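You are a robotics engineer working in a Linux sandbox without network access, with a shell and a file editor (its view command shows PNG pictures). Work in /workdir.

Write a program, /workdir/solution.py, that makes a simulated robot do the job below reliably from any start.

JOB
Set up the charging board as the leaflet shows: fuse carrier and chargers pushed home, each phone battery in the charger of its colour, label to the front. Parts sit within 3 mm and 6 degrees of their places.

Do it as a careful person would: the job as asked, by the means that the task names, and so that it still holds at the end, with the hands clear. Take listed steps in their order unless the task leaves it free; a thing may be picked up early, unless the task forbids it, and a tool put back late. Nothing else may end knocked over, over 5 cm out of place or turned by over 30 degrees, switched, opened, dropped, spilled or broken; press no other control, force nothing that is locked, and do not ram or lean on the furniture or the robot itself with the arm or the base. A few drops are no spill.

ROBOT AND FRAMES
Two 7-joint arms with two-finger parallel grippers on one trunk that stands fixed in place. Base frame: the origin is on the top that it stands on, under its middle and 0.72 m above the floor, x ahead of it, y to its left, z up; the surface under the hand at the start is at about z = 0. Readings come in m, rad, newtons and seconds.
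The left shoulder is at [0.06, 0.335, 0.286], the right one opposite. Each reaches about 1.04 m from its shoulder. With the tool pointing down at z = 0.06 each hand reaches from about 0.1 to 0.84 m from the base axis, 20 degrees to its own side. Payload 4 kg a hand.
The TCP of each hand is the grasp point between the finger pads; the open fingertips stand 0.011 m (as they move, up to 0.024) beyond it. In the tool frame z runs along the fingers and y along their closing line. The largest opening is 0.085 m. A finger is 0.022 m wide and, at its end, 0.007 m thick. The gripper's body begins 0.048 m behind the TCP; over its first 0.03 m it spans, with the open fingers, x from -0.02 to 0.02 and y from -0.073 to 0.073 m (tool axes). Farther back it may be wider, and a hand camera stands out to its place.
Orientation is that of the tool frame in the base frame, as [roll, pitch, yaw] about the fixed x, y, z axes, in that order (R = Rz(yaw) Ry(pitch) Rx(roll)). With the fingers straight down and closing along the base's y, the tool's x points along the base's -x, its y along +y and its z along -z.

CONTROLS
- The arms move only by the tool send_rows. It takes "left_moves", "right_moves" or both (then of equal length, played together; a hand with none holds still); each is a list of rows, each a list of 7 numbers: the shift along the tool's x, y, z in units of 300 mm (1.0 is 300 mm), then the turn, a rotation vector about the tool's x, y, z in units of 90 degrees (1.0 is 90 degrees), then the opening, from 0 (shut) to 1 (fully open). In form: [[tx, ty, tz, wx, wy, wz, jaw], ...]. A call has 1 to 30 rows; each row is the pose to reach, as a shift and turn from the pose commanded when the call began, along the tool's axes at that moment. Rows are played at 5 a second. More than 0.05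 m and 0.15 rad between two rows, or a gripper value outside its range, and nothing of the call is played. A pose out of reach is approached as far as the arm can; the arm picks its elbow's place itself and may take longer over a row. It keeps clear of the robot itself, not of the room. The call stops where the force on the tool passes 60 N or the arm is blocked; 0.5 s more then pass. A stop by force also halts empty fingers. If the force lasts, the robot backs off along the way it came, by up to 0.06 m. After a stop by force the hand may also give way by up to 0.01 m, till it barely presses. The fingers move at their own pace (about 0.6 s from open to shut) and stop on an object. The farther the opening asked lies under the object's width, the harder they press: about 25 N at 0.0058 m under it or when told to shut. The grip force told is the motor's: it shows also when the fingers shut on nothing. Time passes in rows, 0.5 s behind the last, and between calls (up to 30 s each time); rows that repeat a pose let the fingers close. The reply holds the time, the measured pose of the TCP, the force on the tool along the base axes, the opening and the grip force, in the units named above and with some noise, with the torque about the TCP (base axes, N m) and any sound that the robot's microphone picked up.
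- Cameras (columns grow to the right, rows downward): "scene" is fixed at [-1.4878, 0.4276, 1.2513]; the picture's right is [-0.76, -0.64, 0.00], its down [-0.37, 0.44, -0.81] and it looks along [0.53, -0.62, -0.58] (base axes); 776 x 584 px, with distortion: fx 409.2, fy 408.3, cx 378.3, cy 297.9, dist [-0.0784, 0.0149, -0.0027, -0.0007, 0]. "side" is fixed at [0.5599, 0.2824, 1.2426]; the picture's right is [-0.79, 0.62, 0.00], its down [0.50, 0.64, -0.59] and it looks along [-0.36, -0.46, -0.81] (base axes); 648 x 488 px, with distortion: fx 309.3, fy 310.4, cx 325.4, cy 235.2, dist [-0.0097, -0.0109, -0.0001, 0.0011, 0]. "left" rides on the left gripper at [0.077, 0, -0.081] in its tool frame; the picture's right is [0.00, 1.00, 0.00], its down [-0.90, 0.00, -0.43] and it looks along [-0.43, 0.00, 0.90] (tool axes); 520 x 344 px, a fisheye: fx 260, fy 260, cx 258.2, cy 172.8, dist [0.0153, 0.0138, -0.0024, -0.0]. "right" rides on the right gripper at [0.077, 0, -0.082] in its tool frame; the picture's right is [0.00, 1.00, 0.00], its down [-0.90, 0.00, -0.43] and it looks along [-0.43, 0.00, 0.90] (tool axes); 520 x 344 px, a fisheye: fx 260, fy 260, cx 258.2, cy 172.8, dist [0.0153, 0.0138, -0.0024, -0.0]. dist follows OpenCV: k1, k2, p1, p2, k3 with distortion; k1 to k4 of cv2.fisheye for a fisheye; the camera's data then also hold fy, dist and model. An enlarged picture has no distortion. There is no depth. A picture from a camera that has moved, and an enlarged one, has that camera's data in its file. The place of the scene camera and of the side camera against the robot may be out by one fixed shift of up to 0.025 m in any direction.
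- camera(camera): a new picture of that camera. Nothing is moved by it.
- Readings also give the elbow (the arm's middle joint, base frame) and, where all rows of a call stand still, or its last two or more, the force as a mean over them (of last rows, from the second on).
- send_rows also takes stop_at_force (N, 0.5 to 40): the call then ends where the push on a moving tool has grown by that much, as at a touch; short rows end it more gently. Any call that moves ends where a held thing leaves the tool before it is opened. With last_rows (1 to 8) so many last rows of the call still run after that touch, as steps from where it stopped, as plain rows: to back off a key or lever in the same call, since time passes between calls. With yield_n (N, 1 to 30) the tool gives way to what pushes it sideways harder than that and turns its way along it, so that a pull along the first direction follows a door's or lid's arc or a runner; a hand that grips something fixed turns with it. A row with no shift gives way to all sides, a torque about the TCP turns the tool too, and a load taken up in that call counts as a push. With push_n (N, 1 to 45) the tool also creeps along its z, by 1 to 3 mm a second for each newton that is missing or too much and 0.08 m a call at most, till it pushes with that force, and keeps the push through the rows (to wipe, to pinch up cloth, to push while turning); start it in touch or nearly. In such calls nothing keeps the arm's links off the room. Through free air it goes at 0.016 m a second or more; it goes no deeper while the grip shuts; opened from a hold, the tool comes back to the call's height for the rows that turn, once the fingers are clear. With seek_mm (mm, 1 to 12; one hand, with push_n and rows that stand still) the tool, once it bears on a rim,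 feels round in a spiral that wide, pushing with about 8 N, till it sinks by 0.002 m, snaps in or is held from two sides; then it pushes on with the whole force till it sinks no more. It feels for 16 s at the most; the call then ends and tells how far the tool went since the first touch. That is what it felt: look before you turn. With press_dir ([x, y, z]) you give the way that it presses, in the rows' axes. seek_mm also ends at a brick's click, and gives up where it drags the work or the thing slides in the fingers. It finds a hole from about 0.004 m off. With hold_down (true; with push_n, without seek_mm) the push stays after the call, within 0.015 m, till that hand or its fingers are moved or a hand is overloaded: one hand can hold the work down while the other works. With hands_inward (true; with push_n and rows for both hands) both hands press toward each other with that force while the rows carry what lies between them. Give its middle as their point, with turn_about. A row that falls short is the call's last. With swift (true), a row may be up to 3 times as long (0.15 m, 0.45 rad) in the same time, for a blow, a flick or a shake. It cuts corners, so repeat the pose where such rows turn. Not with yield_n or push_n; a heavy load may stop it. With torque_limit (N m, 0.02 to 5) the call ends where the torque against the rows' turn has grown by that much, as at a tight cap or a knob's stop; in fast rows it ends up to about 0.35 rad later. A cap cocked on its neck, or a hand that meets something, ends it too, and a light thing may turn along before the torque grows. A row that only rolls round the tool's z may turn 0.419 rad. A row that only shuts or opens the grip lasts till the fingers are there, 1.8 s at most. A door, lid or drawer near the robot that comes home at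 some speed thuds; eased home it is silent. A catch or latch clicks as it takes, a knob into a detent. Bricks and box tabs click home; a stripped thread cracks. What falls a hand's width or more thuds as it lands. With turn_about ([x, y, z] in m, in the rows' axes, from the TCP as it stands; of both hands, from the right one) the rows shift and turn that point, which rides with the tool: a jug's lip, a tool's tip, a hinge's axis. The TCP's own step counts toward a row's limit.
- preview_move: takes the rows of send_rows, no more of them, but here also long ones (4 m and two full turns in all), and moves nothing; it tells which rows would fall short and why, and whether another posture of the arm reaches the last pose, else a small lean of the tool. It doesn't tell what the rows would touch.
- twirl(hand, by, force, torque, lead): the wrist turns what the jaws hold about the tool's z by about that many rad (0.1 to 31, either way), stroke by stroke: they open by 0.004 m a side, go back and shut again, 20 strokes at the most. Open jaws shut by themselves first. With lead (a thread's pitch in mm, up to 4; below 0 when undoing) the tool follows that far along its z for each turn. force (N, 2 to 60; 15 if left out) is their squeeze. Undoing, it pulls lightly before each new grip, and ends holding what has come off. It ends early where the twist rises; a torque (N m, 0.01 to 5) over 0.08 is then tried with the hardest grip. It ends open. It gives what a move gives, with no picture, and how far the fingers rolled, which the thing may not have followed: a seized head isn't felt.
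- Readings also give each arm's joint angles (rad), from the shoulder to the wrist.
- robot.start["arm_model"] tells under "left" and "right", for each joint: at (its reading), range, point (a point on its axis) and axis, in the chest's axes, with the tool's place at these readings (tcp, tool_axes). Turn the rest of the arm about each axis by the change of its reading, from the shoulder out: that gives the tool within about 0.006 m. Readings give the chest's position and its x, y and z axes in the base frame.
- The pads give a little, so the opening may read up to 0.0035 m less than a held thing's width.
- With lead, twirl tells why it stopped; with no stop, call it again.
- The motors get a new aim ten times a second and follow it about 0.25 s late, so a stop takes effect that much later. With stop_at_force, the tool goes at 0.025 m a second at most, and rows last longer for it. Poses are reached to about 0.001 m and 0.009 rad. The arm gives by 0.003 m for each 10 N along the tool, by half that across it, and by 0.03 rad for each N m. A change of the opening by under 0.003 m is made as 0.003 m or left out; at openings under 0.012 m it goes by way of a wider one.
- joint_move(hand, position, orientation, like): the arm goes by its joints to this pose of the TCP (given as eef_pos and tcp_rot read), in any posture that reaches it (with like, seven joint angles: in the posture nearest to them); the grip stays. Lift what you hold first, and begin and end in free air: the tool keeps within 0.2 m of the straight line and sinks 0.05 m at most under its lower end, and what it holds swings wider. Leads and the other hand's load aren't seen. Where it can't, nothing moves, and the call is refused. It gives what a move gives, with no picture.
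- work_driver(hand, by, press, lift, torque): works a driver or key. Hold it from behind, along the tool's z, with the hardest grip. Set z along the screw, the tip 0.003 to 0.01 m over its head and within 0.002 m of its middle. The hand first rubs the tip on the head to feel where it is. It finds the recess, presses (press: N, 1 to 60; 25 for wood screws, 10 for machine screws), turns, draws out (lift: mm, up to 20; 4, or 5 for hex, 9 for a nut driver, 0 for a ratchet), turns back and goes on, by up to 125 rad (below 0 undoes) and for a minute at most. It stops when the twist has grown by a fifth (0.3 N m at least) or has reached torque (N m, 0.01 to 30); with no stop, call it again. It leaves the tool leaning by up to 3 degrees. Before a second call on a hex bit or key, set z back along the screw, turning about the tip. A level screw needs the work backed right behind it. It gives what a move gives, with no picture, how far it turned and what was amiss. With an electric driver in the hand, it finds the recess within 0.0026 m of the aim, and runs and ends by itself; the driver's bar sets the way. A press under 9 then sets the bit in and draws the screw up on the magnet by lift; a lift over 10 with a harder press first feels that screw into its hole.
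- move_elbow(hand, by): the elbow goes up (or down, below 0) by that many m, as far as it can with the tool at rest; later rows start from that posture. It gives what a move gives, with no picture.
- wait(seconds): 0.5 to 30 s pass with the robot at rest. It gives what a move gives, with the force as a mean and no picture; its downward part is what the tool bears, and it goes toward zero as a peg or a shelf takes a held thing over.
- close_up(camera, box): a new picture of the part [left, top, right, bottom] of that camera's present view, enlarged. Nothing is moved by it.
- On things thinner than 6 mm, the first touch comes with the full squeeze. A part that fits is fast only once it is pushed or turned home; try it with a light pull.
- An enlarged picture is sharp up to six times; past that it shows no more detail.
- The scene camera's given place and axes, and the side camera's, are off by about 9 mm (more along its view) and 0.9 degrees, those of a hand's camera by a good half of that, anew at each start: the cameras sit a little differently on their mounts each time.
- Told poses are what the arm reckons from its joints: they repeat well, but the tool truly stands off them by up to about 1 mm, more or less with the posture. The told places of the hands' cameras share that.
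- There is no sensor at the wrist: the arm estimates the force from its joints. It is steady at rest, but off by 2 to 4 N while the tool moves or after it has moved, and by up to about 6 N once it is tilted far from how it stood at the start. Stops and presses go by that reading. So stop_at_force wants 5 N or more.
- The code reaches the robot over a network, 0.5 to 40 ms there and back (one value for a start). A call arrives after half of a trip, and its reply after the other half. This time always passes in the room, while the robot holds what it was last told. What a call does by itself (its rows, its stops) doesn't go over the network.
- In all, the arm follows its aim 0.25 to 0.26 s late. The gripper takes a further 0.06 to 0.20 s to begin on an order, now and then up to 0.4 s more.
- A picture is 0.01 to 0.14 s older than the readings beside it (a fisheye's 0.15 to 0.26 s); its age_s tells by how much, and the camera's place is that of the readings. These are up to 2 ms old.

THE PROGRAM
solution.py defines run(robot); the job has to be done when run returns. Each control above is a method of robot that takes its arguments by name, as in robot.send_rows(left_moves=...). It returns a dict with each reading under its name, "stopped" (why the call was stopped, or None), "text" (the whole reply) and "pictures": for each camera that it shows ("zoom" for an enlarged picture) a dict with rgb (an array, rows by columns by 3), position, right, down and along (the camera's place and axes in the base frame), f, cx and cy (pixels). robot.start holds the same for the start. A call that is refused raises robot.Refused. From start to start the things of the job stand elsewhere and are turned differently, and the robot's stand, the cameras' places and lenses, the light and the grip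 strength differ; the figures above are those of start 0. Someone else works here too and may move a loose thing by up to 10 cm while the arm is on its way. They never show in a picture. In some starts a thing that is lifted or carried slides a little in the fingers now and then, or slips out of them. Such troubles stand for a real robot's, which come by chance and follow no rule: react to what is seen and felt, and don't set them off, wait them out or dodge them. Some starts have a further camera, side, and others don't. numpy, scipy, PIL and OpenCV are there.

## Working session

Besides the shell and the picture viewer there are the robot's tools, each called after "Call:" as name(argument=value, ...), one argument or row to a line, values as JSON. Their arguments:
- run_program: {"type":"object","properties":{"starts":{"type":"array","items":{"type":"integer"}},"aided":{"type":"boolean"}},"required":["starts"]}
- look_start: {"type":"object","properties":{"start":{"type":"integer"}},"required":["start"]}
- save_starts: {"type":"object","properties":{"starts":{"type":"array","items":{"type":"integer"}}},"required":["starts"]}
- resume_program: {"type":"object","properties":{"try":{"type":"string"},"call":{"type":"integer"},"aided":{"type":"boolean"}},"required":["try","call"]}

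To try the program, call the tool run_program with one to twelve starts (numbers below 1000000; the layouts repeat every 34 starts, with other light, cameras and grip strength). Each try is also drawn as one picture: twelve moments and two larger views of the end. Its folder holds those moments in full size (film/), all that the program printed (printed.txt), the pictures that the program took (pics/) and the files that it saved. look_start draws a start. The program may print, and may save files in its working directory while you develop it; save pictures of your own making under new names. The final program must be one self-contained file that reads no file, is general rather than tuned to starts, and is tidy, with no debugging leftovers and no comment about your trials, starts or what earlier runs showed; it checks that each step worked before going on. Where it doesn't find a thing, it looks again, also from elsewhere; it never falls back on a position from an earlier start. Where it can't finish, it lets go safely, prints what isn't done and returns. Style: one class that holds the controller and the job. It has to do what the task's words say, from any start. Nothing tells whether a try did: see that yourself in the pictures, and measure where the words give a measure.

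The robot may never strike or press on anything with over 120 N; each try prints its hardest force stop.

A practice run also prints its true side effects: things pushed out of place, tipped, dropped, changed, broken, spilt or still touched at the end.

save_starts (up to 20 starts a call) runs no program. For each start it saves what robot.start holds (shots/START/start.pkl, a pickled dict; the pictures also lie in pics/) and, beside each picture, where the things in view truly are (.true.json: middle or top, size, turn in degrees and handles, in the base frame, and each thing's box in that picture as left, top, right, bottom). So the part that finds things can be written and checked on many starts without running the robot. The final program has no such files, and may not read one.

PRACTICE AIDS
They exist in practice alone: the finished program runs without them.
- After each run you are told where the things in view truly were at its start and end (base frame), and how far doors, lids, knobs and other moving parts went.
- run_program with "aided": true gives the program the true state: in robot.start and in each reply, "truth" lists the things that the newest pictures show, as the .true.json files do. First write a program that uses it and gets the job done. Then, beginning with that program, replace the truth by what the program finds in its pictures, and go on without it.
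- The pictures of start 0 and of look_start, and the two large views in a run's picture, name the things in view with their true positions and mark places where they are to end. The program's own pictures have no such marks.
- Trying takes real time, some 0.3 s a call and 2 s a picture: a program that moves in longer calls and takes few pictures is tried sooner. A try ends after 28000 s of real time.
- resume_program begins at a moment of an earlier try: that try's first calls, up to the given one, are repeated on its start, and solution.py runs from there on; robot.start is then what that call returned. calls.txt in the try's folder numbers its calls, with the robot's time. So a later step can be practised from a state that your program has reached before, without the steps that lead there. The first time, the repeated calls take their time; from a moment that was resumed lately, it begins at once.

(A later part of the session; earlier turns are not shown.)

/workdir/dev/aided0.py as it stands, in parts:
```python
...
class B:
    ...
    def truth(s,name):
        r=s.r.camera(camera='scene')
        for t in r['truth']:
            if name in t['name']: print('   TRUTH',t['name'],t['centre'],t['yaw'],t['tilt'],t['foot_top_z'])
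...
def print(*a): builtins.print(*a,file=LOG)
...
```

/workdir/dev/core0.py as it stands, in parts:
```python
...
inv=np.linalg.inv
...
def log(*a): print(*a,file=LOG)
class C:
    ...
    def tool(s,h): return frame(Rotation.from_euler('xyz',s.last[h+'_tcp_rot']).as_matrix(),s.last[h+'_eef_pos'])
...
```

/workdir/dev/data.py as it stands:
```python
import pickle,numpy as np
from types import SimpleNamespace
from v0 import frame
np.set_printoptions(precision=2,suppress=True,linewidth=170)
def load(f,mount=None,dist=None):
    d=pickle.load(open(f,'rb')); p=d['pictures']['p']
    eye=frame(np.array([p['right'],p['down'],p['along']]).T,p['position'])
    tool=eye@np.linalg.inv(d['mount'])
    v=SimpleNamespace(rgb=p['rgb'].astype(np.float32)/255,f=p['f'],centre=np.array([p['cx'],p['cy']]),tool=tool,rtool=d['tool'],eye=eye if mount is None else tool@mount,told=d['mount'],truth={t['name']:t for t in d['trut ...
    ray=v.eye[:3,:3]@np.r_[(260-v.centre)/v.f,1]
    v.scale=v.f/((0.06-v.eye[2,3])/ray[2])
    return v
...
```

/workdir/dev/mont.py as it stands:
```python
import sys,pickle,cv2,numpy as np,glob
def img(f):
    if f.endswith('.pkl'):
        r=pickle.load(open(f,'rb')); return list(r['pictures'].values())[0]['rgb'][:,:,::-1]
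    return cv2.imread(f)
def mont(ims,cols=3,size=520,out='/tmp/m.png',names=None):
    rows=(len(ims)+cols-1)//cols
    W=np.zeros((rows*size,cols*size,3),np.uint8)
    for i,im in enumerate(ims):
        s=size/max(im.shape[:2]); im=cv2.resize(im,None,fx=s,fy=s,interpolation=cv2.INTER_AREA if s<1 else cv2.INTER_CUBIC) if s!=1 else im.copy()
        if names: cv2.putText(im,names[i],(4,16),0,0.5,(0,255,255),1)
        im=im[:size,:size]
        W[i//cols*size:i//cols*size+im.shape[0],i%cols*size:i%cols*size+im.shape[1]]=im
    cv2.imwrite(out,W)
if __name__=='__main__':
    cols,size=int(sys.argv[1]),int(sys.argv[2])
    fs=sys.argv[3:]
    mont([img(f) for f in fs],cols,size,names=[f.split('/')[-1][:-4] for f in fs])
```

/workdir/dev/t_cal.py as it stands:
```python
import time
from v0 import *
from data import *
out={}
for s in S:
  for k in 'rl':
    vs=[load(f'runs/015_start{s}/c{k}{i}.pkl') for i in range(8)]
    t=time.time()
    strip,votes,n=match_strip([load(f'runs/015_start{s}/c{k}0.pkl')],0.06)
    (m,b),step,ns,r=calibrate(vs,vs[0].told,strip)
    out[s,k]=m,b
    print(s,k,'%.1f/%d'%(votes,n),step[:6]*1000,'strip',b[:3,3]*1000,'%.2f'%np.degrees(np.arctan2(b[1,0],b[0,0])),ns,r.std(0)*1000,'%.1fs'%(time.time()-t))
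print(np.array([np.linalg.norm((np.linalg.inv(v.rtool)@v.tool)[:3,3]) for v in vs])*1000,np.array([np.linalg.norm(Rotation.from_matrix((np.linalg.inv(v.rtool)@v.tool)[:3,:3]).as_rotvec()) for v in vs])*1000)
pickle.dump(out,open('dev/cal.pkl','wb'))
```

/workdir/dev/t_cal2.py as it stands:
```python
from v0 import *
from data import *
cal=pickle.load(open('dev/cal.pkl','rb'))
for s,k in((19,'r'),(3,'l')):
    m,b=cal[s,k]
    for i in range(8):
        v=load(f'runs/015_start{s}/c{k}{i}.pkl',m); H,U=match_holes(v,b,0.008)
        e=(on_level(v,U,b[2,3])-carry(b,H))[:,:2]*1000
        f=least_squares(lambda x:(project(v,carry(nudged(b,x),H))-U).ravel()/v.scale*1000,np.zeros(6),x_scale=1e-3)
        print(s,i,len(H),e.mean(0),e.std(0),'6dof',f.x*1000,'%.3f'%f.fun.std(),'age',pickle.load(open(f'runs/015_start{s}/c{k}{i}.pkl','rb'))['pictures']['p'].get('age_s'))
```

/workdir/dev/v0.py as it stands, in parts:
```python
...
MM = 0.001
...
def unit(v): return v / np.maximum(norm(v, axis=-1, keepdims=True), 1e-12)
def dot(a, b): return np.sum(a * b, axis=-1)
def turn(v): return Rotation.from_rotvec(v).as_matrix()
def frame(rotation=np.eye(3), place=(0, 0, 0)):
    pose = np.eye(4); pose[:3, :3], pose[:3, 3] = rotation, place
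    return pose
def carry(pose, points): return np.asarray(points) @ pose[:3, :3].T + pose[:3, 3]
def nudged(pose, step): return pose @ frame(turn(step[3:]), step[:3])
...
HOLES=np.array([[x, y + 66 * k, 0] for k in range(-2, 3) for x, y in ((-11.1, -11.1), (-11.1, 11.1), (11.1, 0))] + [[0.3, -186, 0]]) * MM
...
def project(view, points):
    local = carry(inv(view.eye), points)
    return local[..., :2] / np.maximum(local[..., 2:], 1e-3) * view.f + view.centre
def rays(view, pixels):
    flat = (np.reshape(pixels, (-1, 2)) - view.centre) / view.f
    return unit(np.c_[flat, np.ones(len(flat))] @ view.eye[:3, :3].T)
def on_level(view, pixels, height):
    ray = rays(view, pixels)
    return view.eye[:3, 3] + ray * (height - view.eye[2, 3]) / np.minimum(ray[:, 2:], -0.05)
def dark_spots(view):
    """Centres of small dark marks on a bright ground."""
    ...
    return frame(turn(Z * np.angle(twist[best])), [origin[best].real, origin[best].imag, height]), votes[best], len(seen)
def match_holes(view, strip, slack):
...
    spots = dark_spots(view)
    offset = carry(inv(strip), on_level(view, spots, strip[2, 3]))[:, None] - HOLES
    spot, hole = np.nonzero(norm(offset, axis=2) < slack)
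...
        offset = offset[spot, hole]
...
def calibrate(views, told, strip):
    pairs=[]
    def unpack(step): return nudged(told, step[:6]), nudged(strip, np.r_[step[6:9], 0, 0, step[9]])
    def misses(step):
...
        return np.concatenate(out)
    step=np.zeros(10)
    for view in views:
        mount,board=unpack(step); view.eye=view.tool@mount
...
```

Call:
run_program(
  starts=[3,6,15,19],
  aided=true,
)

```text
start 3: the program ran to its end; ended at 106 s after 81 calls; force stops 0; side effects: none; picture: runs/015_start3/film.png
truly, at the start (base frame, m): red phone battery middle [0.322, -0.351, 0.039], turned -90.0 degrees; yellow phone battery middle [0.322, -0.195, 0.039], turned -90.0 degrees; green phone battery middle [0.322, -0.403, 0.039], turned -90.0 degrees; blue phone battery middle [0.322, -0.247, 0.039], turned -90.0 degrees; orange phone battery middle [0.322, -0.299, 0.039], turned -90.0 degrees; fuse carrier middle [0.467, -0.358, 0.02], turned -22.0 degrees; red charger middle [0.322, 0.195, 0.044], turned -90.0 degrees; yellow charger middle [0.322, 0.055, 0.044], turned -90.0 degrees; green charger middle [0.322, 0.335, 0.044], turned -90.0 degrees; blue charger middle [0.322, 0.125, 0.044], turned -90.0 degrees; orange charger middle [0.322, 0.265, 0.044], turned -90.0 degrees; charging strip middle [0.458, -0.03, 0.037], turned -90.0 degrees; charging leaflet middle [0.672, -0.035, 0.133], turned -89.0 degrees; grey work mat middle [0.38, -0.03, 0.019], turned -90.0 degrees; glue tube middle [0.63, 0.25, 0.042], turned -90.0 degrees; flux bottle middle [0.735, 0.227, 0.047], turned -90.0 degrees
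truly, at the end (base frame, m): red phone battery middle [0.322, -0.351, 0.039], turned -90.0 degrees; yellow phone battery middle [0.322, -0.195, 0.039], turned -90.0 degrees; green phone battery middle [0.322, -0.403, 0.039], turned -90.0 degrees; blue phone battery middle [0.322, -0.247, 0.039], turned -90.0 degrees; orange phone battery middle [0.322, -0.299, 0.039], turned -90.0 degrees; fuse carrier middle [0.467, -0.358, 0.02], turned -22.0 degrees; red charger middle [0.322, 0.195, 0.044], turned -90.0 degrees; yellow charger middle [0.322, 0.055, 0.044], turned -90.0 degrees; green charger middle [0.322, 0.335, 0.044], turned -90.0 degrees; blue charger middle [0.322, 0.125, 0.044], turned -90.0 degrees; orange charger middle [0.322, 0.265, 0.044], turned -90.0 degrees; blue cloth middle [0.273, 0.469, 0.021], its own corners [[0.346, 0.557, 0.001], [0.238, 0.537, 0.001], [0.216, 0.378, 0.001], [0.391, 0.474, 0.015]], 22% lying open; paste jar middle [0.63, 0.34, 0.036], turned -90.0 degrees; glue tube middle [0.63, 0.25, 0.042], turned -90.0 degrees; charging strip middle [0.458, -0.03, 0.037], turned -90.0 degrees; grey work mat middle [0.38, -0.03, 0.019], turned -90.0 degrees

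start 6: the program ran to its end; ended at 99 s after 81 calls; force stops 0; side effects: none; picture: runs/015_start6/film.png
truly, at the start (base frame, m): red phone battery middle [0.322, -0.351, 0.039], turned -90.0 degrees; yellow phone battery middle [0.322, -0.195, 0.039], turned -90.0 degrees; green phone battery middle [0.322, -0.403, 0.039], turned -90.0 degrees; blue phone battery middle [0.322, -0.247, 0.039], turned -90.0 degrees; orange phone battery middle [0.322, -0.299, 0.039], turned -90.0 degrees; fuse carrier middle [0.419, -0.346, 0.02], turned 131.0 degrees; red charger middle [0.322, 0.195, 0.044], turned -90.0 degrees; yellow charger middle [0.312, 0.047, 0.043], turned 22.0 degrees; green charger middle [0.322, 0.335, 0.044], turned -90.0 degrees; blue charger middle [0.322, 0.125, 0.044], turned -90.0 degrees; orange charger middle [0.322, 0.265, 0.044], turned -90.0 degrees; charging strip middle [0.458, -0.03, 0.037], turned -90.0 degrees; grey work mat middle [0.38, -0.03, 0.019], turned -90.0 degrees; charging leaflet middle [0.678, -0.081, 0.133], turned -90.0 degrees; glue tube middle [0.63, 0.25, 0.042], turned -90.0 degrees; paste jar middle [0.63, 0.34, 0.036], turned -90.0 degrees
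truly, at the end (base frame, m): red phone battery middle [0.322, -0.351, 0.039], turned -90.0 degrees; yellow phone battery middle [0.322, -0.195, 0.039], turned -90.0 degrees; green phone battery middle [0.322, -0.403, 0.039], turned -90.0 degrees; blue phone battery middle [0.322, -0.247, 0.039], turned -90.0 degrees; orange phone battery middle [0.322, -0.299, 0.039], turned -90.0 degrees; fuse carrier middle [0.419, -0.346, 0.02], turned 131.0 degrees; red charger middle [0.322, 0.195, 0.044], turned -90.0 degrees; yellow charger middle [0.312, 0.047, 0.043], turned 22.0 degrees; green charger middle [0.322, 0.335, 0.044], turned -90.0 degrees; blue charger middle [0.322, 0.125, 0.044], turned -90.0 degrees; orange charger middle [0.322, 0.265, 0.044], turned -90.0 degrees; blue cloth middle [0.273, 0.469, 0.021], its own corners [[0.346, 0.557, 0.001], [0.238, 0.537, 0.001], [0.216, 0.378, 0.001], [0.391, 0.474, 0.015]], 22% lying open; paste jar middle [0.63, 0.34, 0.036], turned -90.0 degrees; glue tube middle [0.63, 0.25, 0.042], turned -90.0 degrees; charging strip middle [0.458, -0.03, 0.037], turned -90.0 degrees; grey work mat middle [0.38, -0.03, 0.019], turned -90.0 degrees

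start 15: the program ran to its end; ended at 99 s after 81 calls; force stops 0; side effects: none; picture: runs/015_start15/film.png
truly, at the start (base frame, m): red phone battery middle [0.322, -0.351, 0.039], turned -90.0 degrees; yellow phone battery middle [0.322, -0.195, 0.039], turned -90.0 degrees; green phone battery middle [0.322, -0.403, 0.039], turned -90.0 degrees; blue phone battery middle [0.322, -0.247, 0.039], turned -90.0 degrees; orange phone battery middle [0.322, -0.299, 0.039], turned -90.0 degrees; fuse carrier middle [0.427, -0.374, 0.02], turned -129.0 degrees; red charger middle [0.322, 0.195, 0.044], turned -90.0 degrees; yellow charger middle [0.31, 0.033, 0.044], turned 145.0 degrees; green charger middle [0.322, 0.335, 0.044], turned -90.0 degrees; blue charger middle [0.322, 0.125, 0.044], turned -90.0 degrees; orange charger middle [0.322, 0.265, 0.044], turned -90.0 degrees; charging strip middle [0.458, -0.03, 0.037], turned -90.0 degrees; grey work mat middle [0.38, -0.03, 0.019], turned -90.0 degrees; glue tube middle [0.63, 0.25, 0.042], turned -90.0 degrees; charging leaflet middle [0.675, -0.03, 0.133], turned -90.0 degrees; paste jar middle [0.63, 0.34, 0.036], turned -90.0 degrees
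truly, at the end (base frame, m): red phone battery middle [0.322, -0.351, 0.039], turned -90.0 degrees; yellow phone battery middle [0.322, -0.195, 0.039], turned -90.0 degrees; green phone battery middle [0.322, -0.403, 0.039], turned -90.0 degrees; blue phone battery middle [0.322, -0.247, 0.039], turned -90.0 degrees; orange phone battery middle [0.322, -0.299, 0.039], turned -90.0 degrees; fuse carrier middle [0.427, -0.374, 0.02], turned -129.0 degrees; red charger middle [0.322, 0.195, 0.044], turned -90.0 degrees; yellow charger middle [0.31, 0.033, 0.044], turned 145.0 degrees; green charger middle [0.322, 0.335, 0.044], turned -90.0 degrees; blue charger middle [0.322, 0.125, 0.044], turned -90.0 degrees; orange charger middle [0.322, 0.265, 0.044], turned -90.0 degrees; blue cloth middle [0.273, 0.469, 0.021], its own corners [[0.346, 0.557, 0.001], [0.238, 0.537, 0.001], [0.216, 0.378, 0.001], [0.391, 0.474, 0.015]], 22% lying open; paste jar middle [0.63, 0.34, 0.036], turned -90.0 degrees; glue tube middle [0.63, 0.25, 0.042], turned -90.0 degrees; charging strip middle [0.458, -0.03, 0.037], turned -90.0 degrees; grey work mat middle [0.38, -0.03, 0.019], turned -90.0 degrees

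start 19: the program ran to its end; ended at 97 s after 81 calls; force stops 0; side effects: none; picture: runs/015_start19/film.png
truly, at the start (base frame, m): red phone battery middle [0.322, -0.351, 0.039], turned -90.0 degrees; yellow phone battery middle [0.322, -0.195, 0.039], turned -90.0 degrees; green phone battery middle [0.322, -0.403, 0.039], turned -90.0 degrees; blue phone battery middle [0.322, -0.247, 0.039], turned -90.0 degrees; orange phone battery middle [0.322, -0.299, 0.039], turned -90.0 degrees; fuse carrier middle [0.44, -0.36, 0.03], turned -90.0 degrees; red charger middle [0.322, 0.195, 0.044], turned -90.0 degrees; yellow charger middle [0.308, 0.031, 0.043], turned -53.0 degrees; green charger middle [0.322, 0.335, 0.044], turned -90.0 degrees; blue charger middle [0.322, 0.125, 0.044], turned -90.0 degrees; orange charger middle [0.322, 0.265, 0.044], turned -90.0 degrees; charging strip middle [0.458, -0.03, 0.037], turned -90.0 degrees; glue tube middle [0.63, 0.25, 0.042], turned -90.0 degrees; grey work mat middle [0.38, -0.03, 0.019], turned -90.0 degrees; charging leaflet middle [0.675, -0.057, 0.133], turned -91.0 degrees; paste jar middle [0.63, 0.34, 0.036], turned -90.0 degrees
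truly, at the end (base frame, m): red phone battery middle [0.322, -0.351, 0.039], turned -90.0 degrees; yellow phone battery middle [0.322, -0.195, 0.039], turned -90.0 degrees; green phone battery middle [0.322, -0.403, 0.039], turned -90.0 degrees; blue phone battery middle [0.322, -0.247, 0.039], turned -90.0 degrees; orange phone battery middle [0.322, -0.299, 0.039], turned -90.0 degrees; fuse carrier middle [0.44, -0.36, 0.03], turned -90.0 degrees; red charger middle [0.322, 0.195, 0.044], turned -90.0 degrees; yellow charger middle [0.308, 0.031, 0.043], turned -53.0 degrees; green charger middle [0.322, 0.335, 0.044], turned -90.0 degrees; blue charger middle [0.322, 0.125, 0.044], turned -90.0 degrees; orange charger middle [0.322, 0.265, 0.044], turned -90.0 degrees; blue cloth middle [0.273, 0.469, 0.021], its own corners [[0.346, 0.557, 0.001], [0.238, 0.537, 0.001], [0.216, 0.378, 0.001], [0.391, 0.474, 0.015]], 22% lying open; paste jar middle [0.63, 0.34, 0.036], turned -90.0 degrees; glue tube middle [0.63, 0.25, 0.042], turned -90.0 degrees; charging strip middle [0.458, -0.03, 0.037], turned -90.0 degrees; grey work mat middle [0.38, -0.03, 0.019], turned -90.0 degrees
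```

```bash
cd /workdir; sed -i 's/^S=.*/S=[3,6,15,19]/' dev/data.py; sed -i 's/014_start/015_start/g' dev/t_cal.py dev/t_cal2.py; python3 - <<'E'
s=open('dev/v0.py').read()
s=s[:s.index('def match_holes')]+'''def match_holes(view, strip, slack):
    """Pairs of a hole of the strip and its pixel, all off by about the same shift."""
    spots = dark_spots(view)
    offset = carry(inv(strip), on_level(view, spots, strip[2, 3]))[:, None] - HOLES
    spot, hole = np.nonzero(norm(offset, axis=2) < slack)
    if len(spot):
        offset = offset[spot, hole]
        agree = np.maximum(0, 1 - (norm(offset[:, None] - offset, axis=2) / (slack / 4)) ** 2)
        keep = agree[np.argmax(agree.sum(axis=1) - norm(offset, axis=1) / slack)] > 0
        spot, hole = spot[keep], hole[keep]
    return HOLES[hole], spots[spot]
def calibrate(views, told, strip):
    pairs=[]
    def unpack(step): return nudged(told, step[:6]), nudged(strip, np.r_[step[6:9], 0, 0, step[9]])
    def misses(step):
        mount, board = unpack(step); sway=step[10:].reshape(-1,6)
        out=[step[:6]/np.repeat([0.02,0.04],3),(sway/np.repeat([0.0008,0.003],3)).ravel()]
        for view,(holes,spots),sw in zip(views,pairs,sway):
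            view.eye=nudged(view.tool,sw)@mount
            out.append(((project(view,carry(board,holes))-spots)/view.scale/(0.1*MM)).ravel())
        return np.concatenate(out)
    step=np.zeros(10)
    for view in views:
        mount,board=unpack(step); view.eye=view.tool@mount
        pairs.append(match_holes(view,board,20*MM))
        fit=least_squares(misses,np.r_[step,np.zeros(6)],loss='soft_l1',x_scale=MM,ftol=1e-3); step=fit.x
    return unpack(step),step,[len(p[0]) for p in pairs],step[10:].reshape(-1,6)
'''
open('dev/v0.py','w').write(s)
s=open('dev/t_cal.py').read()
s=s.replace("'rms %.2f'%r.std()","r.std(0)*1000").replace("strip[:3,3]*1000,step","step").replace("s{k}2.pkl","c{k}0.pkl")
open('dev/t_cal.py','w').write(s)
E
python3 dev/t_cal.py; sed -i "s/((30,'r'),(19,'r'),(7,'r'))/((19,'r'),(3,'l'))/" dev/t_cal2.py; python3 dev/t_cal2.py
```

```text
3 r 12.0/42 [ 0.14 -3.98 16.01 -3.22 -5.17  8.78] strip [460.73 -75.45  62.41] -0.02 [4, 6, 9, 11, 9, 9, 12, 6] [0.2  0.17 0.06 0.65 0.3  0.65] 0.6s
3 l 13.9/31 [  7.76  -1.3   -2.65 -10.41  10.12   4.81] strip [460.97 -10.57  61.98] -0.00 [12, 9, 9, 12, 10, 9, 12, 6] [0.18 0.11 0.19 0.67 0.66 0.85] 0.5s
6 r 12.0/41 [-1.7  -2.3  -6.63 -7.39  3.02 -7.64] strip [460.01 -75.82  62.03] -0.12 [12, 6, 9, 11, 10, 9, 12, 8] [0.17 0.13 0.1  0.71 0.35 0.44] 0.5s
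6 l 13.0/28 [-3.43  0.03 -6.21 -0.8   4.7  -0.16] strip [460.2   -9.37  62.17] 0.05 [12, 8, 11, 11, 10, 8, 12, 8] [0.12 0.11 0.12 0.42 0.82 0.44] 0.4s
15 r 12.0/44 [ 1.69 -2.52  3.13  0.65  2.59 -2.98] strip [459.81  -9.94  62.24] -0.03 [12, 8, 9, 11, 10, 8, 12, 8] [0.12 0.09 0.15 0.45 0.49 0.55] 0.5s
15 l 13.0/29 [ -4.97   1.92  -3.18 -11.73  -2.1   -0.12] strip [459.82  -9.92  62.27] 0.01 [12, 7, 11, 10, 9, 9, 11, 8] [0.09 0.14 0.12 0.67 0.79 0.73] 0.5s
19 r 12.0/29 [ 6.09 -3.54  2.23  0.11 -1.13  7.86] strip [460.18 -10.66  62.29] -0.11 [12, 8, 10, 11, 10, 9, 12, 9] [0.09 0.12 0.19 1.28 0.6  0.58] 0.5s
19 l 12.9/40 [-1.33 -2.07 -1.17  3.86 -8.18 -7.1 ] strip [459.94 -10.86  62.04] 0.01 [12, 7, 10, 11, 10, 8, 12, 8] [0.18 0.09 0.18 0.52 0.58 0.27] 0.5s
[0.51 0.28 0.39 0.34 1.31 0.98 1.05 0.48] [1.52 2.56 1.12 0.7  0.46 2.2  1.87 1.03]
19 0 12 [-0.05 -0.11] [0.03 0.02] 6dof [-0.02 -0.1  -0.05 -0.5   1.37 -0.4 ] 0.021 age 0.235
19 1 8 [-0.   -0.18] [0.03 0.14] 6dof [ 0.03 -0.16  0.2  -1.67  7.8   0.5 ] 0.091 age 0.229
19 2 10 [-0.68 -0.62] [0.11 0.36] 6dof [-0.39 -0.04 -0.7  -1.03  2.06  0.99] 0.012 age 0.244
19 3 11 [0.15 0.03] [0.05 0.06] 6dof [ 0.04  0.1   0.08 -0.1   0.96  0.45] 0.024 age 0.223
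19 4 10 [ 0.29 -0.35] [0.04 0.16] 6dof [ 0.16 -0.13  0.21 -0.97 -1.64  0.01] 0.016 age 0.248
19 5 9 [-0.1  -0.27] [0.38 0.14] 6dof [ -0.28  -0.13  -0.38  -7.51 -22.64   2.83] 0.239 age 0.229
19 6 11 [-0.01 -0.19] [0.08 0.17] 6dof [ 0.03  0.09  0.46  0.96 -2.62 -1.09] 0.093 age 0.252
19 7 9 [0.02 0.05] [0.03 0.06] 6dof [-0.01  0.06  0.1  -0.45  1.46 -0.45] 0.016 age 0.243
3 0 12 [0.06 0.12] [0.03 0.02] 6dof [0.05 0.12 0.03 0.08 0.27 0.25] 0.021 age 0.236
3 1 9 [-0.17 -0.15] [0.04 0.28] 6dof [-0.17 -0.22  0.32  2.79  9.82  0.04] 0.181 age 0.257
3 2 9 [0.52 0.04] [0.05 0.06] 6dof [ 0.53  0.11  0.09 -0.27 -3.47  0.76] 0.019 age 0.26
3 3 12 [-0.43 -0.09] [0.1  0.04] 6dof [-0.43 -0.08  0.05 -0.62  1.7   0.77] 0.023 age 0.244
3 4 10 [0.23 0.1 ] [0.04 0.06] 6dof [ 0.19  0.02  0.11 -0.19  0.12  0.48] 0.026 age 0.238
3 5 9 [ 0.07 -0.08] [0.13 0.54] 6dof [-1.1  -0.27 -1.97 14.6  -8.58 -9.91] 0.288 age 0.255
3 6 12 [-0.15 -0.23] [0.14 0.31] 6dof [-0.04  0.34 -1.11  3.38  2.06  1.5 ] 0.155 age 0.239
3 7 6 [ 0.08 -0.17] [0.03 0.03] 6dof [-0.02 -0.15  0.33 -2.92  0.28 -0.84] 0.021 age 0.257
```

```bash
cd /workdir; cat > dev/v1.py <<'E'
from v0 import *
import itertools
HUES={'red':(358,11,0.45),'orange':(23,9,0.68),'yellow':(48,10,0.5),'green':(128,30,0.33),'blue':(219,18,0.42)}
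def shape(*blocks):
    """Rounded blocks (centre, size, corner radius in mm, is of the part's colour), with points along their edges."""
    edges=[]
    for index,(centre,size,radius,_) in enumerate(blocks):
        core=np.array(size)/2-radius
        for along,(a,b) in zip(np.eye(3),((Y,Z),(Z,X),(X,Y))):
            count=int(np.clip(round(core@along/1.8),0,10))
            for s,t,i in itertools.product((1,-1),(1,-1),range(count)):
                point=centre+core*(s*a+t*b+along*(2*i+1-count)/count*0.92)
                edges.append([*point*MM,*along,*s*a,*t*b,radius*MM,index])
    edges=np.array(edges)
    return SimpleNamespace(centres=np.array([b[0] for b in blocks])*MM,halves=np.array([b[1] for b in blocks])*MM/2,radii=np.array([b[2] for b in blocks])*MM,
        painted=np.array([b[3] for b in blocks],bool),points=edges[:,:3],along=edges[:,3:6],faces=(edges[:,6:9],edges[:,9:12]),radius=edges[:,12:13],owner=edges[:,13].astype(int))
DIMS={'charger':[((0,0,0),(54,46,22),3,1),((8,0,18),(14,43,14),0,1),((8,0,25),(9.5,38,0.1),0,1),((11.1,0,-22.5),(8,4,23),0,0),((-11.1,11.1,-20),(4,6.4,18),0,0),((-11.1,-11.1,-20),(4,6.4,18),0,0)],
 'battery':[((0,0,0),(6,34,53),1,1),((-3,0,6),(0.1,29,33),0,0)],
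 'fuse':[((0,0,0),(16,22,14),1.5,1),((0,0,-15),(5.5,5.5,20),2.7,0)]}
SHAPES={k:shape(*v) for k,v in DIMS.items()}
def ramp(value,low,high): return np.clip((value-low)/(high-low),0,1)
def likeness(view,colour):
    if colour not in view.maps:
        rgb=cv2.GaussianBlur(view.rgb,(0,0),0.8)
        hue,saturation,value=cv2.split(cv2.cvtColor(rgb,cv2.COLOR_RGB2HSV))
        if colour=='black':
            small=cv2.resize(value,None,fx=0.25,fy=0.25,interpolation=cv2.INTER_AREA); size=int(36*MM*view.scale/4)|1
            ground=cv2.medianBlur((small*255).astype(np.uint8),2*size+1).astype(np.float32)/255
            like=ramp(value/(cv2.resize(ground,value.shape[::-1])+0.01),0.8,0.55)*ramp(saturation,0.6,0.4)
        else:
            middle,spread,vivid=HUES[colour]
            like=ramp(np.abs((hue-middle+180)%360-180),spread+4,spread-2)*ramp(saturation,vivid-0.12,vivid+0.05)*ramp(value,0.04,0.1)
        view.maps[colour]=like.astype(np.float32)
    return view.maps[colour]
def layers(view,colour,reach):
    if (colour,reach) not in view.maps:
        stack=np.dstack([np.log(view.rgb+0.08),likeness(view,colour)])
        view.maps[colour,reach]=cv2.GaussianBlur(stack,(0,0),max(0.6,reach*view.scale/10))
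    return view.maps[colour,reach]
def crossings(origin,direction,halves):
    """Where rays enter and leave boxes about the origin."""
    direction=np.where(np.abs(direction)<1e-9,1e-9,direction)
    middle,span=-origin/direction,halves/np.abs(direction)
    enter,leave=(middle-span).max(-1),(middle+span).min(-1)
    return np.where(enter<leave,enter,np.inf)
def outline(body,pose,view,others):
    eye=carry(inv(pose),view.eye[:3,3]); ray=unit(body.points-eye); a,b=body.faces
    normal=unit(np.cross(body.along,ray)); normal*=np.sign(dot(normal,a+b))[:,None]
    rim=(dot(normal,a)>=0)&(dot(normal,b)>=0)
    crease=(dot(ray,a)<-0.1)&(dot(ray,b)<-0.1)&(body.radius[:,0]<1.2*MM)
    keep=rim|crease
    points=(body.points+body.radius*np.where(rim[:,None],normal,(a+b)*0.707))[keep]
    normal,rim,owner=normal[keep],rim[keep],body.owner[keep]
    enter=crossings(eye-body.centres,(points-eye)[:,None],body.halves-0.25*body.radii[:,None])
    enter[np.arange(len(points)),owner]=np.inf
    seen=enter.min(axis=1)>1-0.6*MM/norm(eye)
    beside=crossings(eye-body.centres,(points+normal*1.2*MM-eye)[:,None],body.halves-0.2*body.radii[:,None])
    outer=rim&body.painted[owner]&~np.isfinite(beside[:,body.painted]).any(axis=1)
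    points,normal=carry(pose,points),normal@pose[:3,:3].T
    if others is not None:
        poses,halves=others
        start=np.einsum('bij,bi->bj',poses[:,:3,:3],view.eye[:3,3]-poses[:,:3,3])
        heading=np.einsum('bij,ni->nbj',poses[:,:3,:3],points-view.eye[:3,3])
        seen&=crossings(start,heading,halves).min(axis=1)>1
    pixel=project(view,points)
    seen&=np.all((pixel>4)&(pixel<np.array(view.rgb.shape[1::-1])-5),axis=1)
    return points[seen],normal[seen],outer[seen],np.nonzero(keep)[0][seen]
TAPS=np.linspace(-1,1,15)
def find_edges(view,colour,points,normal,outer,reach):
    line=project(view,points[:,None]+normal[:,None]*TAPS[:,None]*reach).astype(np.float32)
    profile=cv2.remap(layers(view,colour,reach),line[...,0],line[...,1],cv2.INTER_LINEAR,borderMode=cv2.BORDER_REPLICATE)
    change=profile[:,:-2]-profile[:,2:]
    contrast=norm(change[...,:3],axis=2)
    like=np.pad(profile[...,3],((0,0),(2,2)),'edge')
    fall=np.maximum(0,like[:,:-6]-like[:,6:])
    if reach>2.5*MM: strength=np.where(outer[:,None],np.maximum(0,change[...,3]),contrast*0.3)
    else: strength=contrast*np.where(outer[:,None],0.3+1.5*fall,1)
    best=np.argmax((strength*np.exp(-TAPS[1:-1]**2))[:,1:-1],axis=1)+1
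    before,peak,after=(strength[np.arange(len(best)),best+i] for i in(-1,0,1))
    curve=np.maximum(2*peak-before-after,1e-6)
    offset=(TAPS[1:-1][best]+np.clip((after-before)/(2*curve),-0.7,0.7)*(TAPS[1]-TAPS[0]))*reach
    return offset,ramp(peak,0.03,0.2)*(peak>=np.maximum(before,after)*0.9),fall[np.arange(len(best)),best]
def refine(body,colour,views,pose,reaches,others=None,prior=None):
    for reach in np.array(reaches)*MM:
        rows,offsets,weights,scores=[],[],[],[]
        for view in views:
            points,normal,outer,_=outline(body,pose,view,others)
            if len(points)<5: continue
            offset,weight,fall=find_edges(view,colour,points,normal,outer,reach)
            rows.append(np.c_[normal,np.cross(points-pose[:3,3],normal)]); offsets.append(offset); weights.append(weight*np.where(outer,1,0.5))
            scores.append(np.c_[weight*np.where(outer,ramp(fall,0,0.3),1),np.where(outer,1,0.5)])
        if not rows: return pose,0.0
        rows,offsets,weights,scores=map(np.concatenate,(rows,offsets,weights,scores))
        step=np.zeros(6); damping=np.diag([0.3]*3+[0.3*0.02**2]*3)
        for _ in range(4):
            trust=weights/(1+((offsets-rows@step)/(0.2*reach))**2)
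            step=np.linalg.solve(rows.T*trust@rows+damping,rows.T*trust@offsets)
        pose=frame(turn(step[3:])@pose[:3,:3],pose[:3,3]+step[:3])
    close=np.exp(-((offsets-rows@step)/(0.3*reach))**2)
    return pose,np.average(close*scores[:,0],weights=scores[:,1])
UPRIGHTS=[np.eye(3),turn(Y*np.pi/2),turn(-Y*np.pi/2),turn(X*np.pi/2),turn(-X*np.pi/2),turn(Y*np.pi)]
def recognise(body,colour,views,place,others=None):
    tries=[(frame(turn(Z*yaw)@rest,place),0) for rest in UPRIGHTS for yaw in np.arange(12)*np.pi/6]
    for keep,reaches in((72,(14,14,8)),(20,(8,8,4,4)),(6,(4,2,2,1.2,1.2))):
        tries=sorted((refine(body,colour,views,pose,reaches,others) for pose,_ in tries[:keep]),key=lambda t:-t[1])
    return tries
def blobs(view,colour,least,most):
    mask=(likeness(view,colour)>0.5).astype(np.uint8)
    found=[]
    for contour in cv2.findContours(mask,cv2.RETR_EXTERNAL,cv2.CHAIN_APPROX_SIMPLE)[0]:
        m=cv2.moments(cv2.convexHull(contour))
        if least<m['m00']/(view.scale*MM)**2<most: found.append([m['m10']/m['m00'],m['m01']/m['m00']])
    return np.reshape(found,(-1,2))
def meet(first,a,second,b):
    """Points where rays through pixels of two pictures nearly meet."""
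    u,v=rays(first,a)[:,None],rays(second,b)[None]; gap=second.eye[:3,3]-first.eye[:3,3]
    n=np.cross(u,v); nn=dot(n,n)+1e-9
    p=first.eye[:3,3]+u*(dot(np.cross(gap,v),n)/nn)[...,None]; q=second.eye[:3,3]+v*(dot(np.cross(gap,u),n)/nn)[...,None]
    return ((p+q)/2).reshape(-1,3),norm(p-q,axis=-1).ravel()
E
cat >> dev/data.py <<'E'
def draw(v,body,pose,others=None,crop=None,reach=0.0012,colour=None,size=400):
    import cv2
    from v1 import outline,project,find_edges
    im=(v.rgb[:,:,::-1]*255).astype(np.uint8); c=project(v,pose[:3,3]); r=(crop or 0.045)*v.f/((pose[:3,3]-v.eye[:3,3])@v.eye[:3,2]); k=size/2/r
    im=cv2.warpAffine(im,np.array([[k,0,size/2-k*c[0]],[0,k,size/2-k*c[1]]]),(size,size),flags=cv2.INTER_CUBIC)
    p,n,o,_=outline(body,pose,v,others)
    for q,oo in zip((project(v,p)-c)*k+size/2,o): cv2.circle(im,(int(round(q[0]*8)),int(round(q[1]*8))),10,(255,0,255) if oo else (255,255,0),-1,cv2.LINE_AA,3)
    return im
def brief(T):
    from scipy.spatial.transform import Rotation
    return '%s %s'%(np.round(T[:3,3]*1000,1),np.round(Rotation.from_matrix(T[:3,:3]).as_euler('xyz',degrees=True),1))
E
sed -i 's/c{k}0.pkl/s{k}2.pkl/' dev/t_cal.py; python3 dev/t_cal.py | cut -c1-100
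cat > dev/t_fit.py <<'E'
import time,warnings; warnings.simplefilter('ignore')
from v1 import *
from data import *
from mont import mont
cal=pickle.load(open('dev/cal.pkl','rb')); ims=[]; out={}
for s in S:
  for n,k,kind,col,name in(('fc','r','fuse','black','fuse carrier'),('rb','r','battery','red','red phone battery'),('ob','r','battery','orange','orange phone battery'),('yc','l','charger','yellow','yellow charger'),('oc','l','charger','orange','orange charger')):
    vs=[load(f'runs/015_start{s}/p{n}{i}.pkl',cal[s,k][0]) for i in range(3)]
    t=time.time(); tr=vs[0].truth[name]
    P,gap=meet(vs[0],blobs(vs[0],col,100,6000),vs[1],blobs(vs[1],col,100,6000))
    if not len(P): print(s,n,'no blob'); continue
    g=P[np.argmin(np.linalg.norm(P-tr['centre'],axis=1))]
    r=recognise(SHAPES[kind],col,vs[:2],g)
    T,sc=refine(SHAPES[kind],col,vs,r[0][0],(2,1.2,1.2))
    out[s,n]=T
    print(s,n,len(P),np.round(g*1000),brief(T),'%.2f'%sc,np.array([x[1] for x in r]),tr['centre'],tr['yaw']+90,tr['tilt'],'%.1fs'%(time.time()-t))
    ims.append(draw(vs[2 if s!=6 else 0],SHAPES[kind],T,crop=0.026 if kind=='fuse' else 0.04,size=330))
mont(ims,5,330); pickle.dump(out,open('dev/poses.pkl','wb'))
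E
python3 dev/t_fit.py
```

```text
3 r 12.0/40 [ 0.06 -3.98 16.02 -3.13 -4.69  8.32] strip [460.73  -9.45  62.39] 0.01 [4, 7, 9, 11, 9,
3 l 11.8/49 [  7.76  -1.3   -2.65 -10.41  10.12   4.81] strip [460.97 -10.57  61.98] -0.00 [12, 9, 9
6 r 12.0/52 [-1.75 -2.3  -6.62 -7.37  3.22 -7.81] strip [460.13  -9.83  62.02] -0.11 [12, 8, 10, 11,
6 l 12.6/51 [-3.43  0.03 -6.21 -0.8   4.7  -0.16] strip [460.2   -9.37  62.17] 0.05 [12, 8, 11, 11, 
15 r 13.0/48 [ 1.69 -2.52  3.13  0.65  2.59 -2.98] strip [459.81  -9.94  62.24] -0.03 [12, 8, 9, 11,
15 l 12.9/48 [ -4.97   1.92  -3.18 -11.73  -2.1   -0.12] strip [459.82  -9.92  62.27] 0.01 [12, 7, 1
19 r 14.8/45 [ 6.09 -3.54  2.23  0.11 -1.13  7.86] strip [460.18 -10.66  62.29] -0.11 [12, 8, 10, 11
19 l 11.6/51 [-1.33 -2.07 -1.17  3.86 -8.18 -7.1 ] strip [459.94 -10.86  62.04] 0.01 [12, 7, 10, 11,
[0.51 0.28 0.39 0.34 1.31 0.98 1.05 0.48] [1.52 2.56 1.12 0.7  0.46 2.2  1.87 1.03]
3 fc 4 [ 466. -363.   11.] [ 465.5 -365.9   19.7] [-132.1  -88.6 -159.9] 0.52 [0.51 0.51 0.4  0.4  0.4  0.4 ] [0.467, -0.358, 0.02] 68.0 90 0.4s
3 rb 1 [ 323. -351.   49.] [ 324.2 -350.9   41.1] [-1.2 -4.9 -0.2] 0.39 [0.39 0.39 0.38 0.36 0.36 0.36] [0.322, -0.351, 0.039] 0.0 0 0.5s
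3 ob 2 [ 323. -298.   45.] [ 324.  -298.7   40.7] [-178.8    5.8  179.4] 0.45 [0.49 0.49 0.49 0.49 0.49 0.49] [0.322, -0.299, 0.039] 0.0 0 0.5s
3 yc 1 [319.  55.  54.] [323.3  54.3  47.5] [-0.1  1.   0.2] 0.67 [0.67 0.67 0.67 0.46 0.43 0.36] [0.322, 0.055, 0.044] 0.0 0 0.7s
3 oc 1 [318. 264.  57.] [323.6 264.7  47. ] [0.3 1.2 0.2] 0.58 [0.6  0.6  0.6  0.36 0.35 0.31] [0.322, 0.265, 0.044] 0.0 0 0.7s
6 fc 8 [ 426. -343.   12.] [ 426.2 -340.6   19.4] [   6.5  -87.6 -145.2] 0.46 [0.47 0.47 0.43 0.43 0.42 0.42] [0.419, -0.346, 0.02] 221.0 90 0.4s
6 rb 1 [ 322. -351.   48.] [ 323.2 -351.1   40.6] [-1.5 -5.3 -1. ] 0.36 [0.36 0.35 0.35 0.35 0.34 0.34] [0.322, -0.351, 0.039] 0.0 0 0.5s
6 ob 2 [ 322. -299.   45.] [ 322.5 -298.7   40.9] [-179.1    5.8  179.7] 0.46 [0.52 0.52 0.51 0.51 0.51 0.51] [0.322, -0.299, 0.039] 0.0 0 0.5s
6 yc 1 [312.  49.  52.] [312.5  48.   47.3] [  3.7  -1.2 112. ] 0.62 [0.62 0.62 0.4  0.4  0.36 0.36] [0.312, 0.047, 0.043] 112.0 3 0.7s
6 oc 1 [314. 263.  62.] [322.3 265.6  47.9] [-0.4  1.5 -0.3] 0.56 [0.6  0.6  0.6  0.36 0.33 0.28] [0.322, 0.265, 0.044] 0.0 0 0.7s
15 fc 6 [ 444. -360.   -8.] [ 430.1 -366.4   10.3] [126.1 -70.6  64.2] 0.16 [0.23 0.23 0.17 0.17 0.15 0.15] [0.427, -0.374, 0.02] -39.0 90 0.3s
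15 rb 1 [ 322. -351.   49.] [ 322.6 -350.9   41.8] [-1.5 -5.6 -0. ] 0.36 [0.35 0.35 0.33 0.33 0.31 0.31] [0.322, -0.351, 0.039] 0.0 0 0.5s
15 ob 2 [ 322. -299.   44.] [ 322.6 -299.    41. ] [ 0.8 -4.3  0.1] 0.37 [0.37 0.36 0.36 0.35 0.35 0.35] [0.322, -0.299, 0.039] 0.0 0 0.5s
15 yc 2 [310.  34.  46.] [309.9  33.2  47.4] [  -0.8   -0.2 -124.5] 0.62 [0.63 0.63 0.62 0.44 0.44 0.41] [0.31, 0.033, 0.044] 235.0 0 0.7s
15 oc 2 [314. 262.  61.] [322.2 264.9  47.6] [-0.1  1.5 -0.1] 0.55 [0.58 0.58 0.58 0.35 0.33 0.29] [0.322, 0.265, 0.044] 0.0 0 0.7s
19 fc 12 [ 444. -361.   27.] [ 439.8 -360.4   38.5] [0.9 0.2 0.6] 0.77 [0.74 0.74 0.74 0.74 0.74 0.74] [0.44, -0.36, 0.03] 0.0 0 0.4s
19 rb 1 [ 321. -352.   50.] [ 322.5 -351.6   41.2] [-0.7 -4.5 -0.2] 0.38 [0.37 0.37 0.37 0.33 0.3  0.3 ] [0.322, -0.351, 0.039] 0.0 0 0.5s
19 ob 2 [ 322. -300.   44.] [ 321.6 -299.4   42.6] [  2.1   6.5 178.7] 0.39 [0.35 0.35 0.35 0.34 0.32 0.32] [0.322, -0.299, 0.039] 0.0 0 0.5s
19 yc 1 [308.  29.  51.] [309.   29.9  46.4] [ 8.5  7.2 38.3] 0.65 [0.65 0.65 0.65 0.33 0.29 0.29] [0.308, 0.031, 0.043] 37.0 10 0.7s
19 oc 1 [315. 262.  61.] [322.5 264.5  47.5] [1.2 1.2 0.5] 0.50 [0.51 0.51 0.51 0.29 0.29 0.28] [0.322, 0.265, 0.044] 0.0 0 0.7s
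```

View /tmp/m.png

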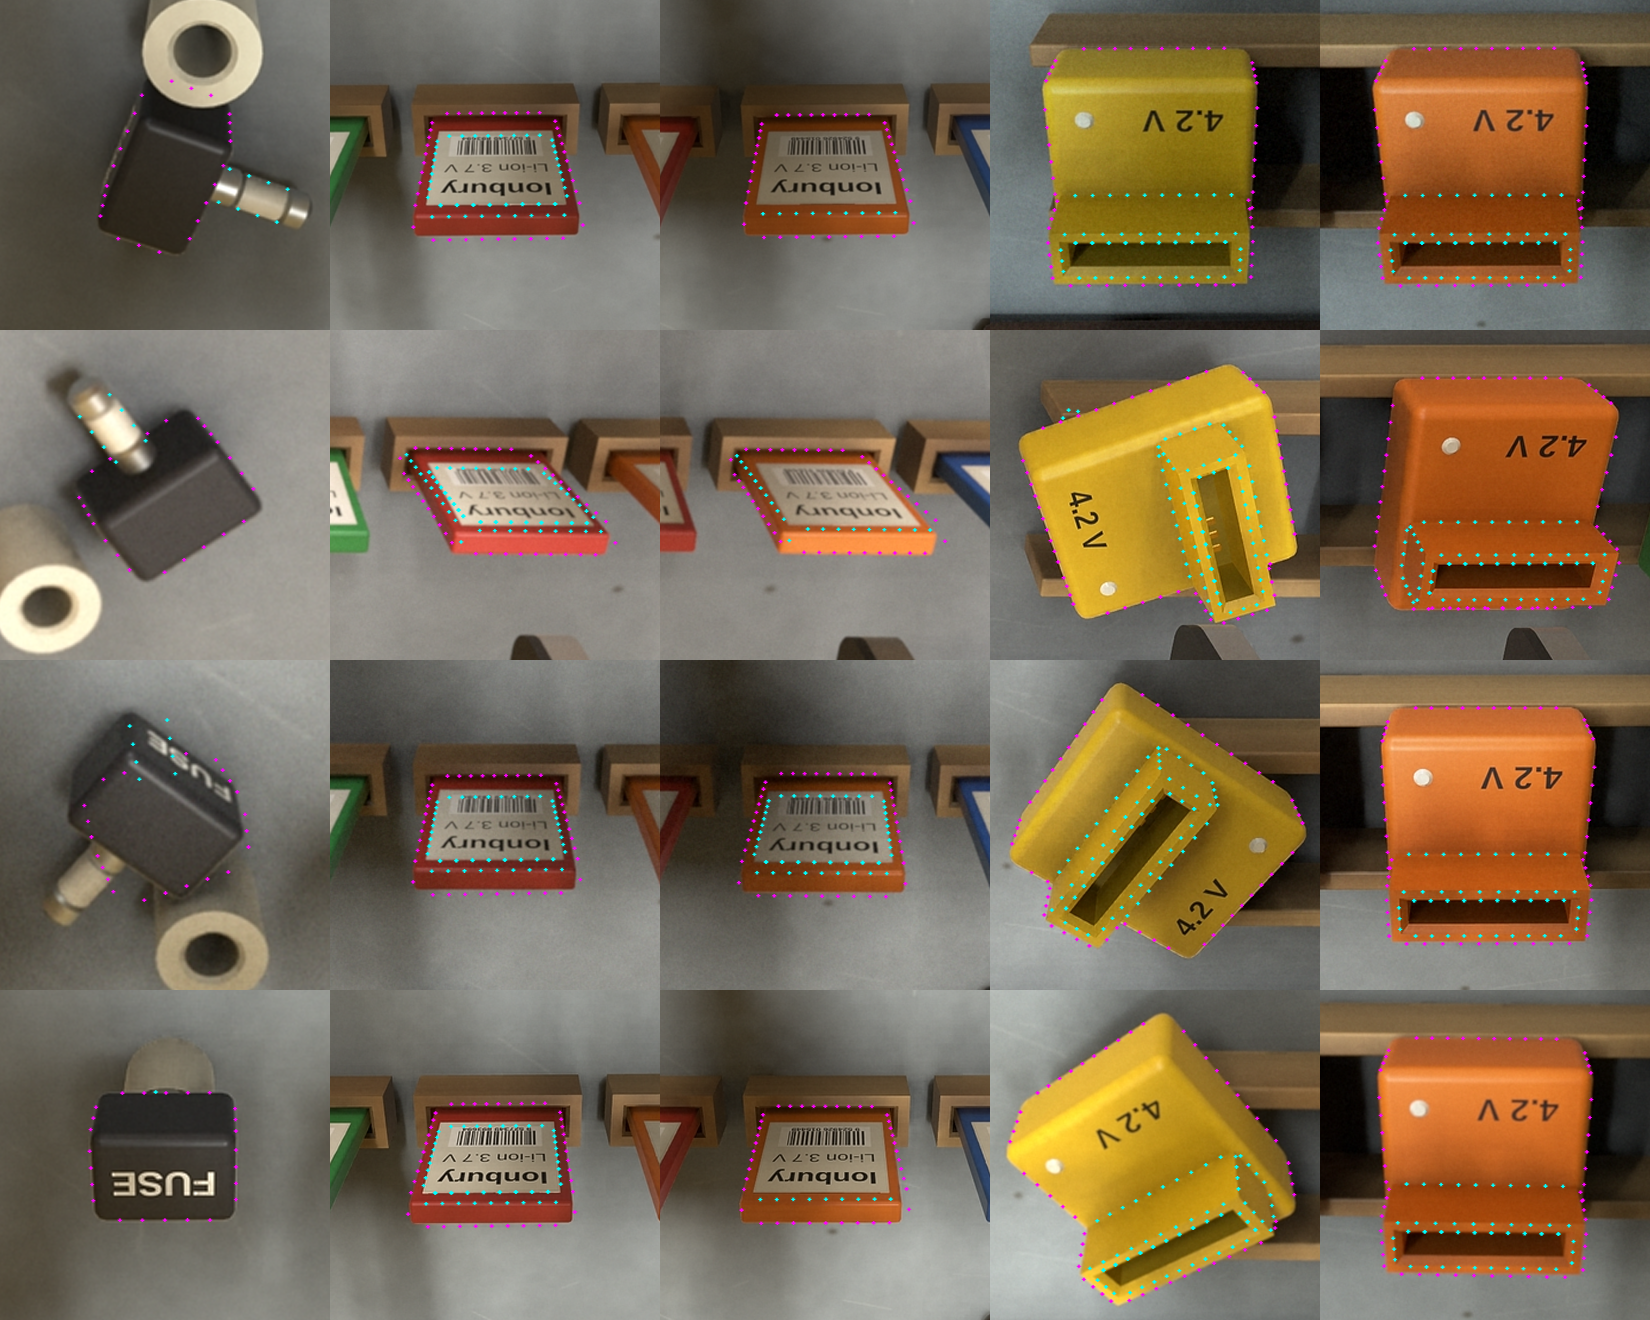

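```bash
cd /workdir; cat > dev/t_rect.py <<'E'
from v1 import *
from data import *
from mont import mont
cal=pickle.load(open('dev/cal.pkl','rb')); poses=pickle.load(open('dev/poses.pkl','rb'))
def rect(v,T,o,a,b,half,size=520):
    g=(np.arange(size)-size/2+.5)/size*2*half*MM
    P=np.array(o)*MM+g[None,:,None]*a+g[:,None,None]*b
    u=project(v,carry(T,P)).astype(np.float32)
    im=cv2.remap(v.rgb,u[...,0],u[...,1],cv2.INTER_CUBIC); im=np.clip(im/np.percentile(im,99),0,1); im=(im[:,:,::-1]**0.8*255).astype(np.uint8).copy()
    for i in range(-half,half+1):
        c=int(round(size/2+i*size/2/half-.5)); L=10 if i%5==0 else 4
        for m in (size//2,):
            cv2.line(im,(c,m-L),(c,m+L),(255,0,0),1); cv2.line(im,(m-L,c),(m+L,c),(255,0,0),1)
    return im
L=lambda s,n,k:load(f'runs/015_start{s}/{n}.pkl',cal[s,k][0])
ims=[rect(L(6,'pyc2','l'),poses[6,'yc'],(8,0,25),-Y,-X,24),rect(L(19,'poc2','l'),frame(np.eye(3),[.322,.265,.048]),(8,0,25),-Y,-X,24),rect(L(19,'poc2','l'),frame(np.eye(3),[.322,.265,.048]),(0,0,11),-Y,-X,30),
 rect(L(19,'prb2','r'),frame(np.eye(3),[.322,-.351,.0385]),(-3,0,0),-Y,-Z,30),rect(L(19,'pfc2','r'),poses[19,'fc'],(0,0,7),-Y,-X,13),rect(L(3,'pfc2','r'),poses[3,'fc'],(0,0,-10),-Y,-Z,20)]
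mont(ims,3,520)
E
python3 dev/t_rect.py
```

```text
(no output)
```

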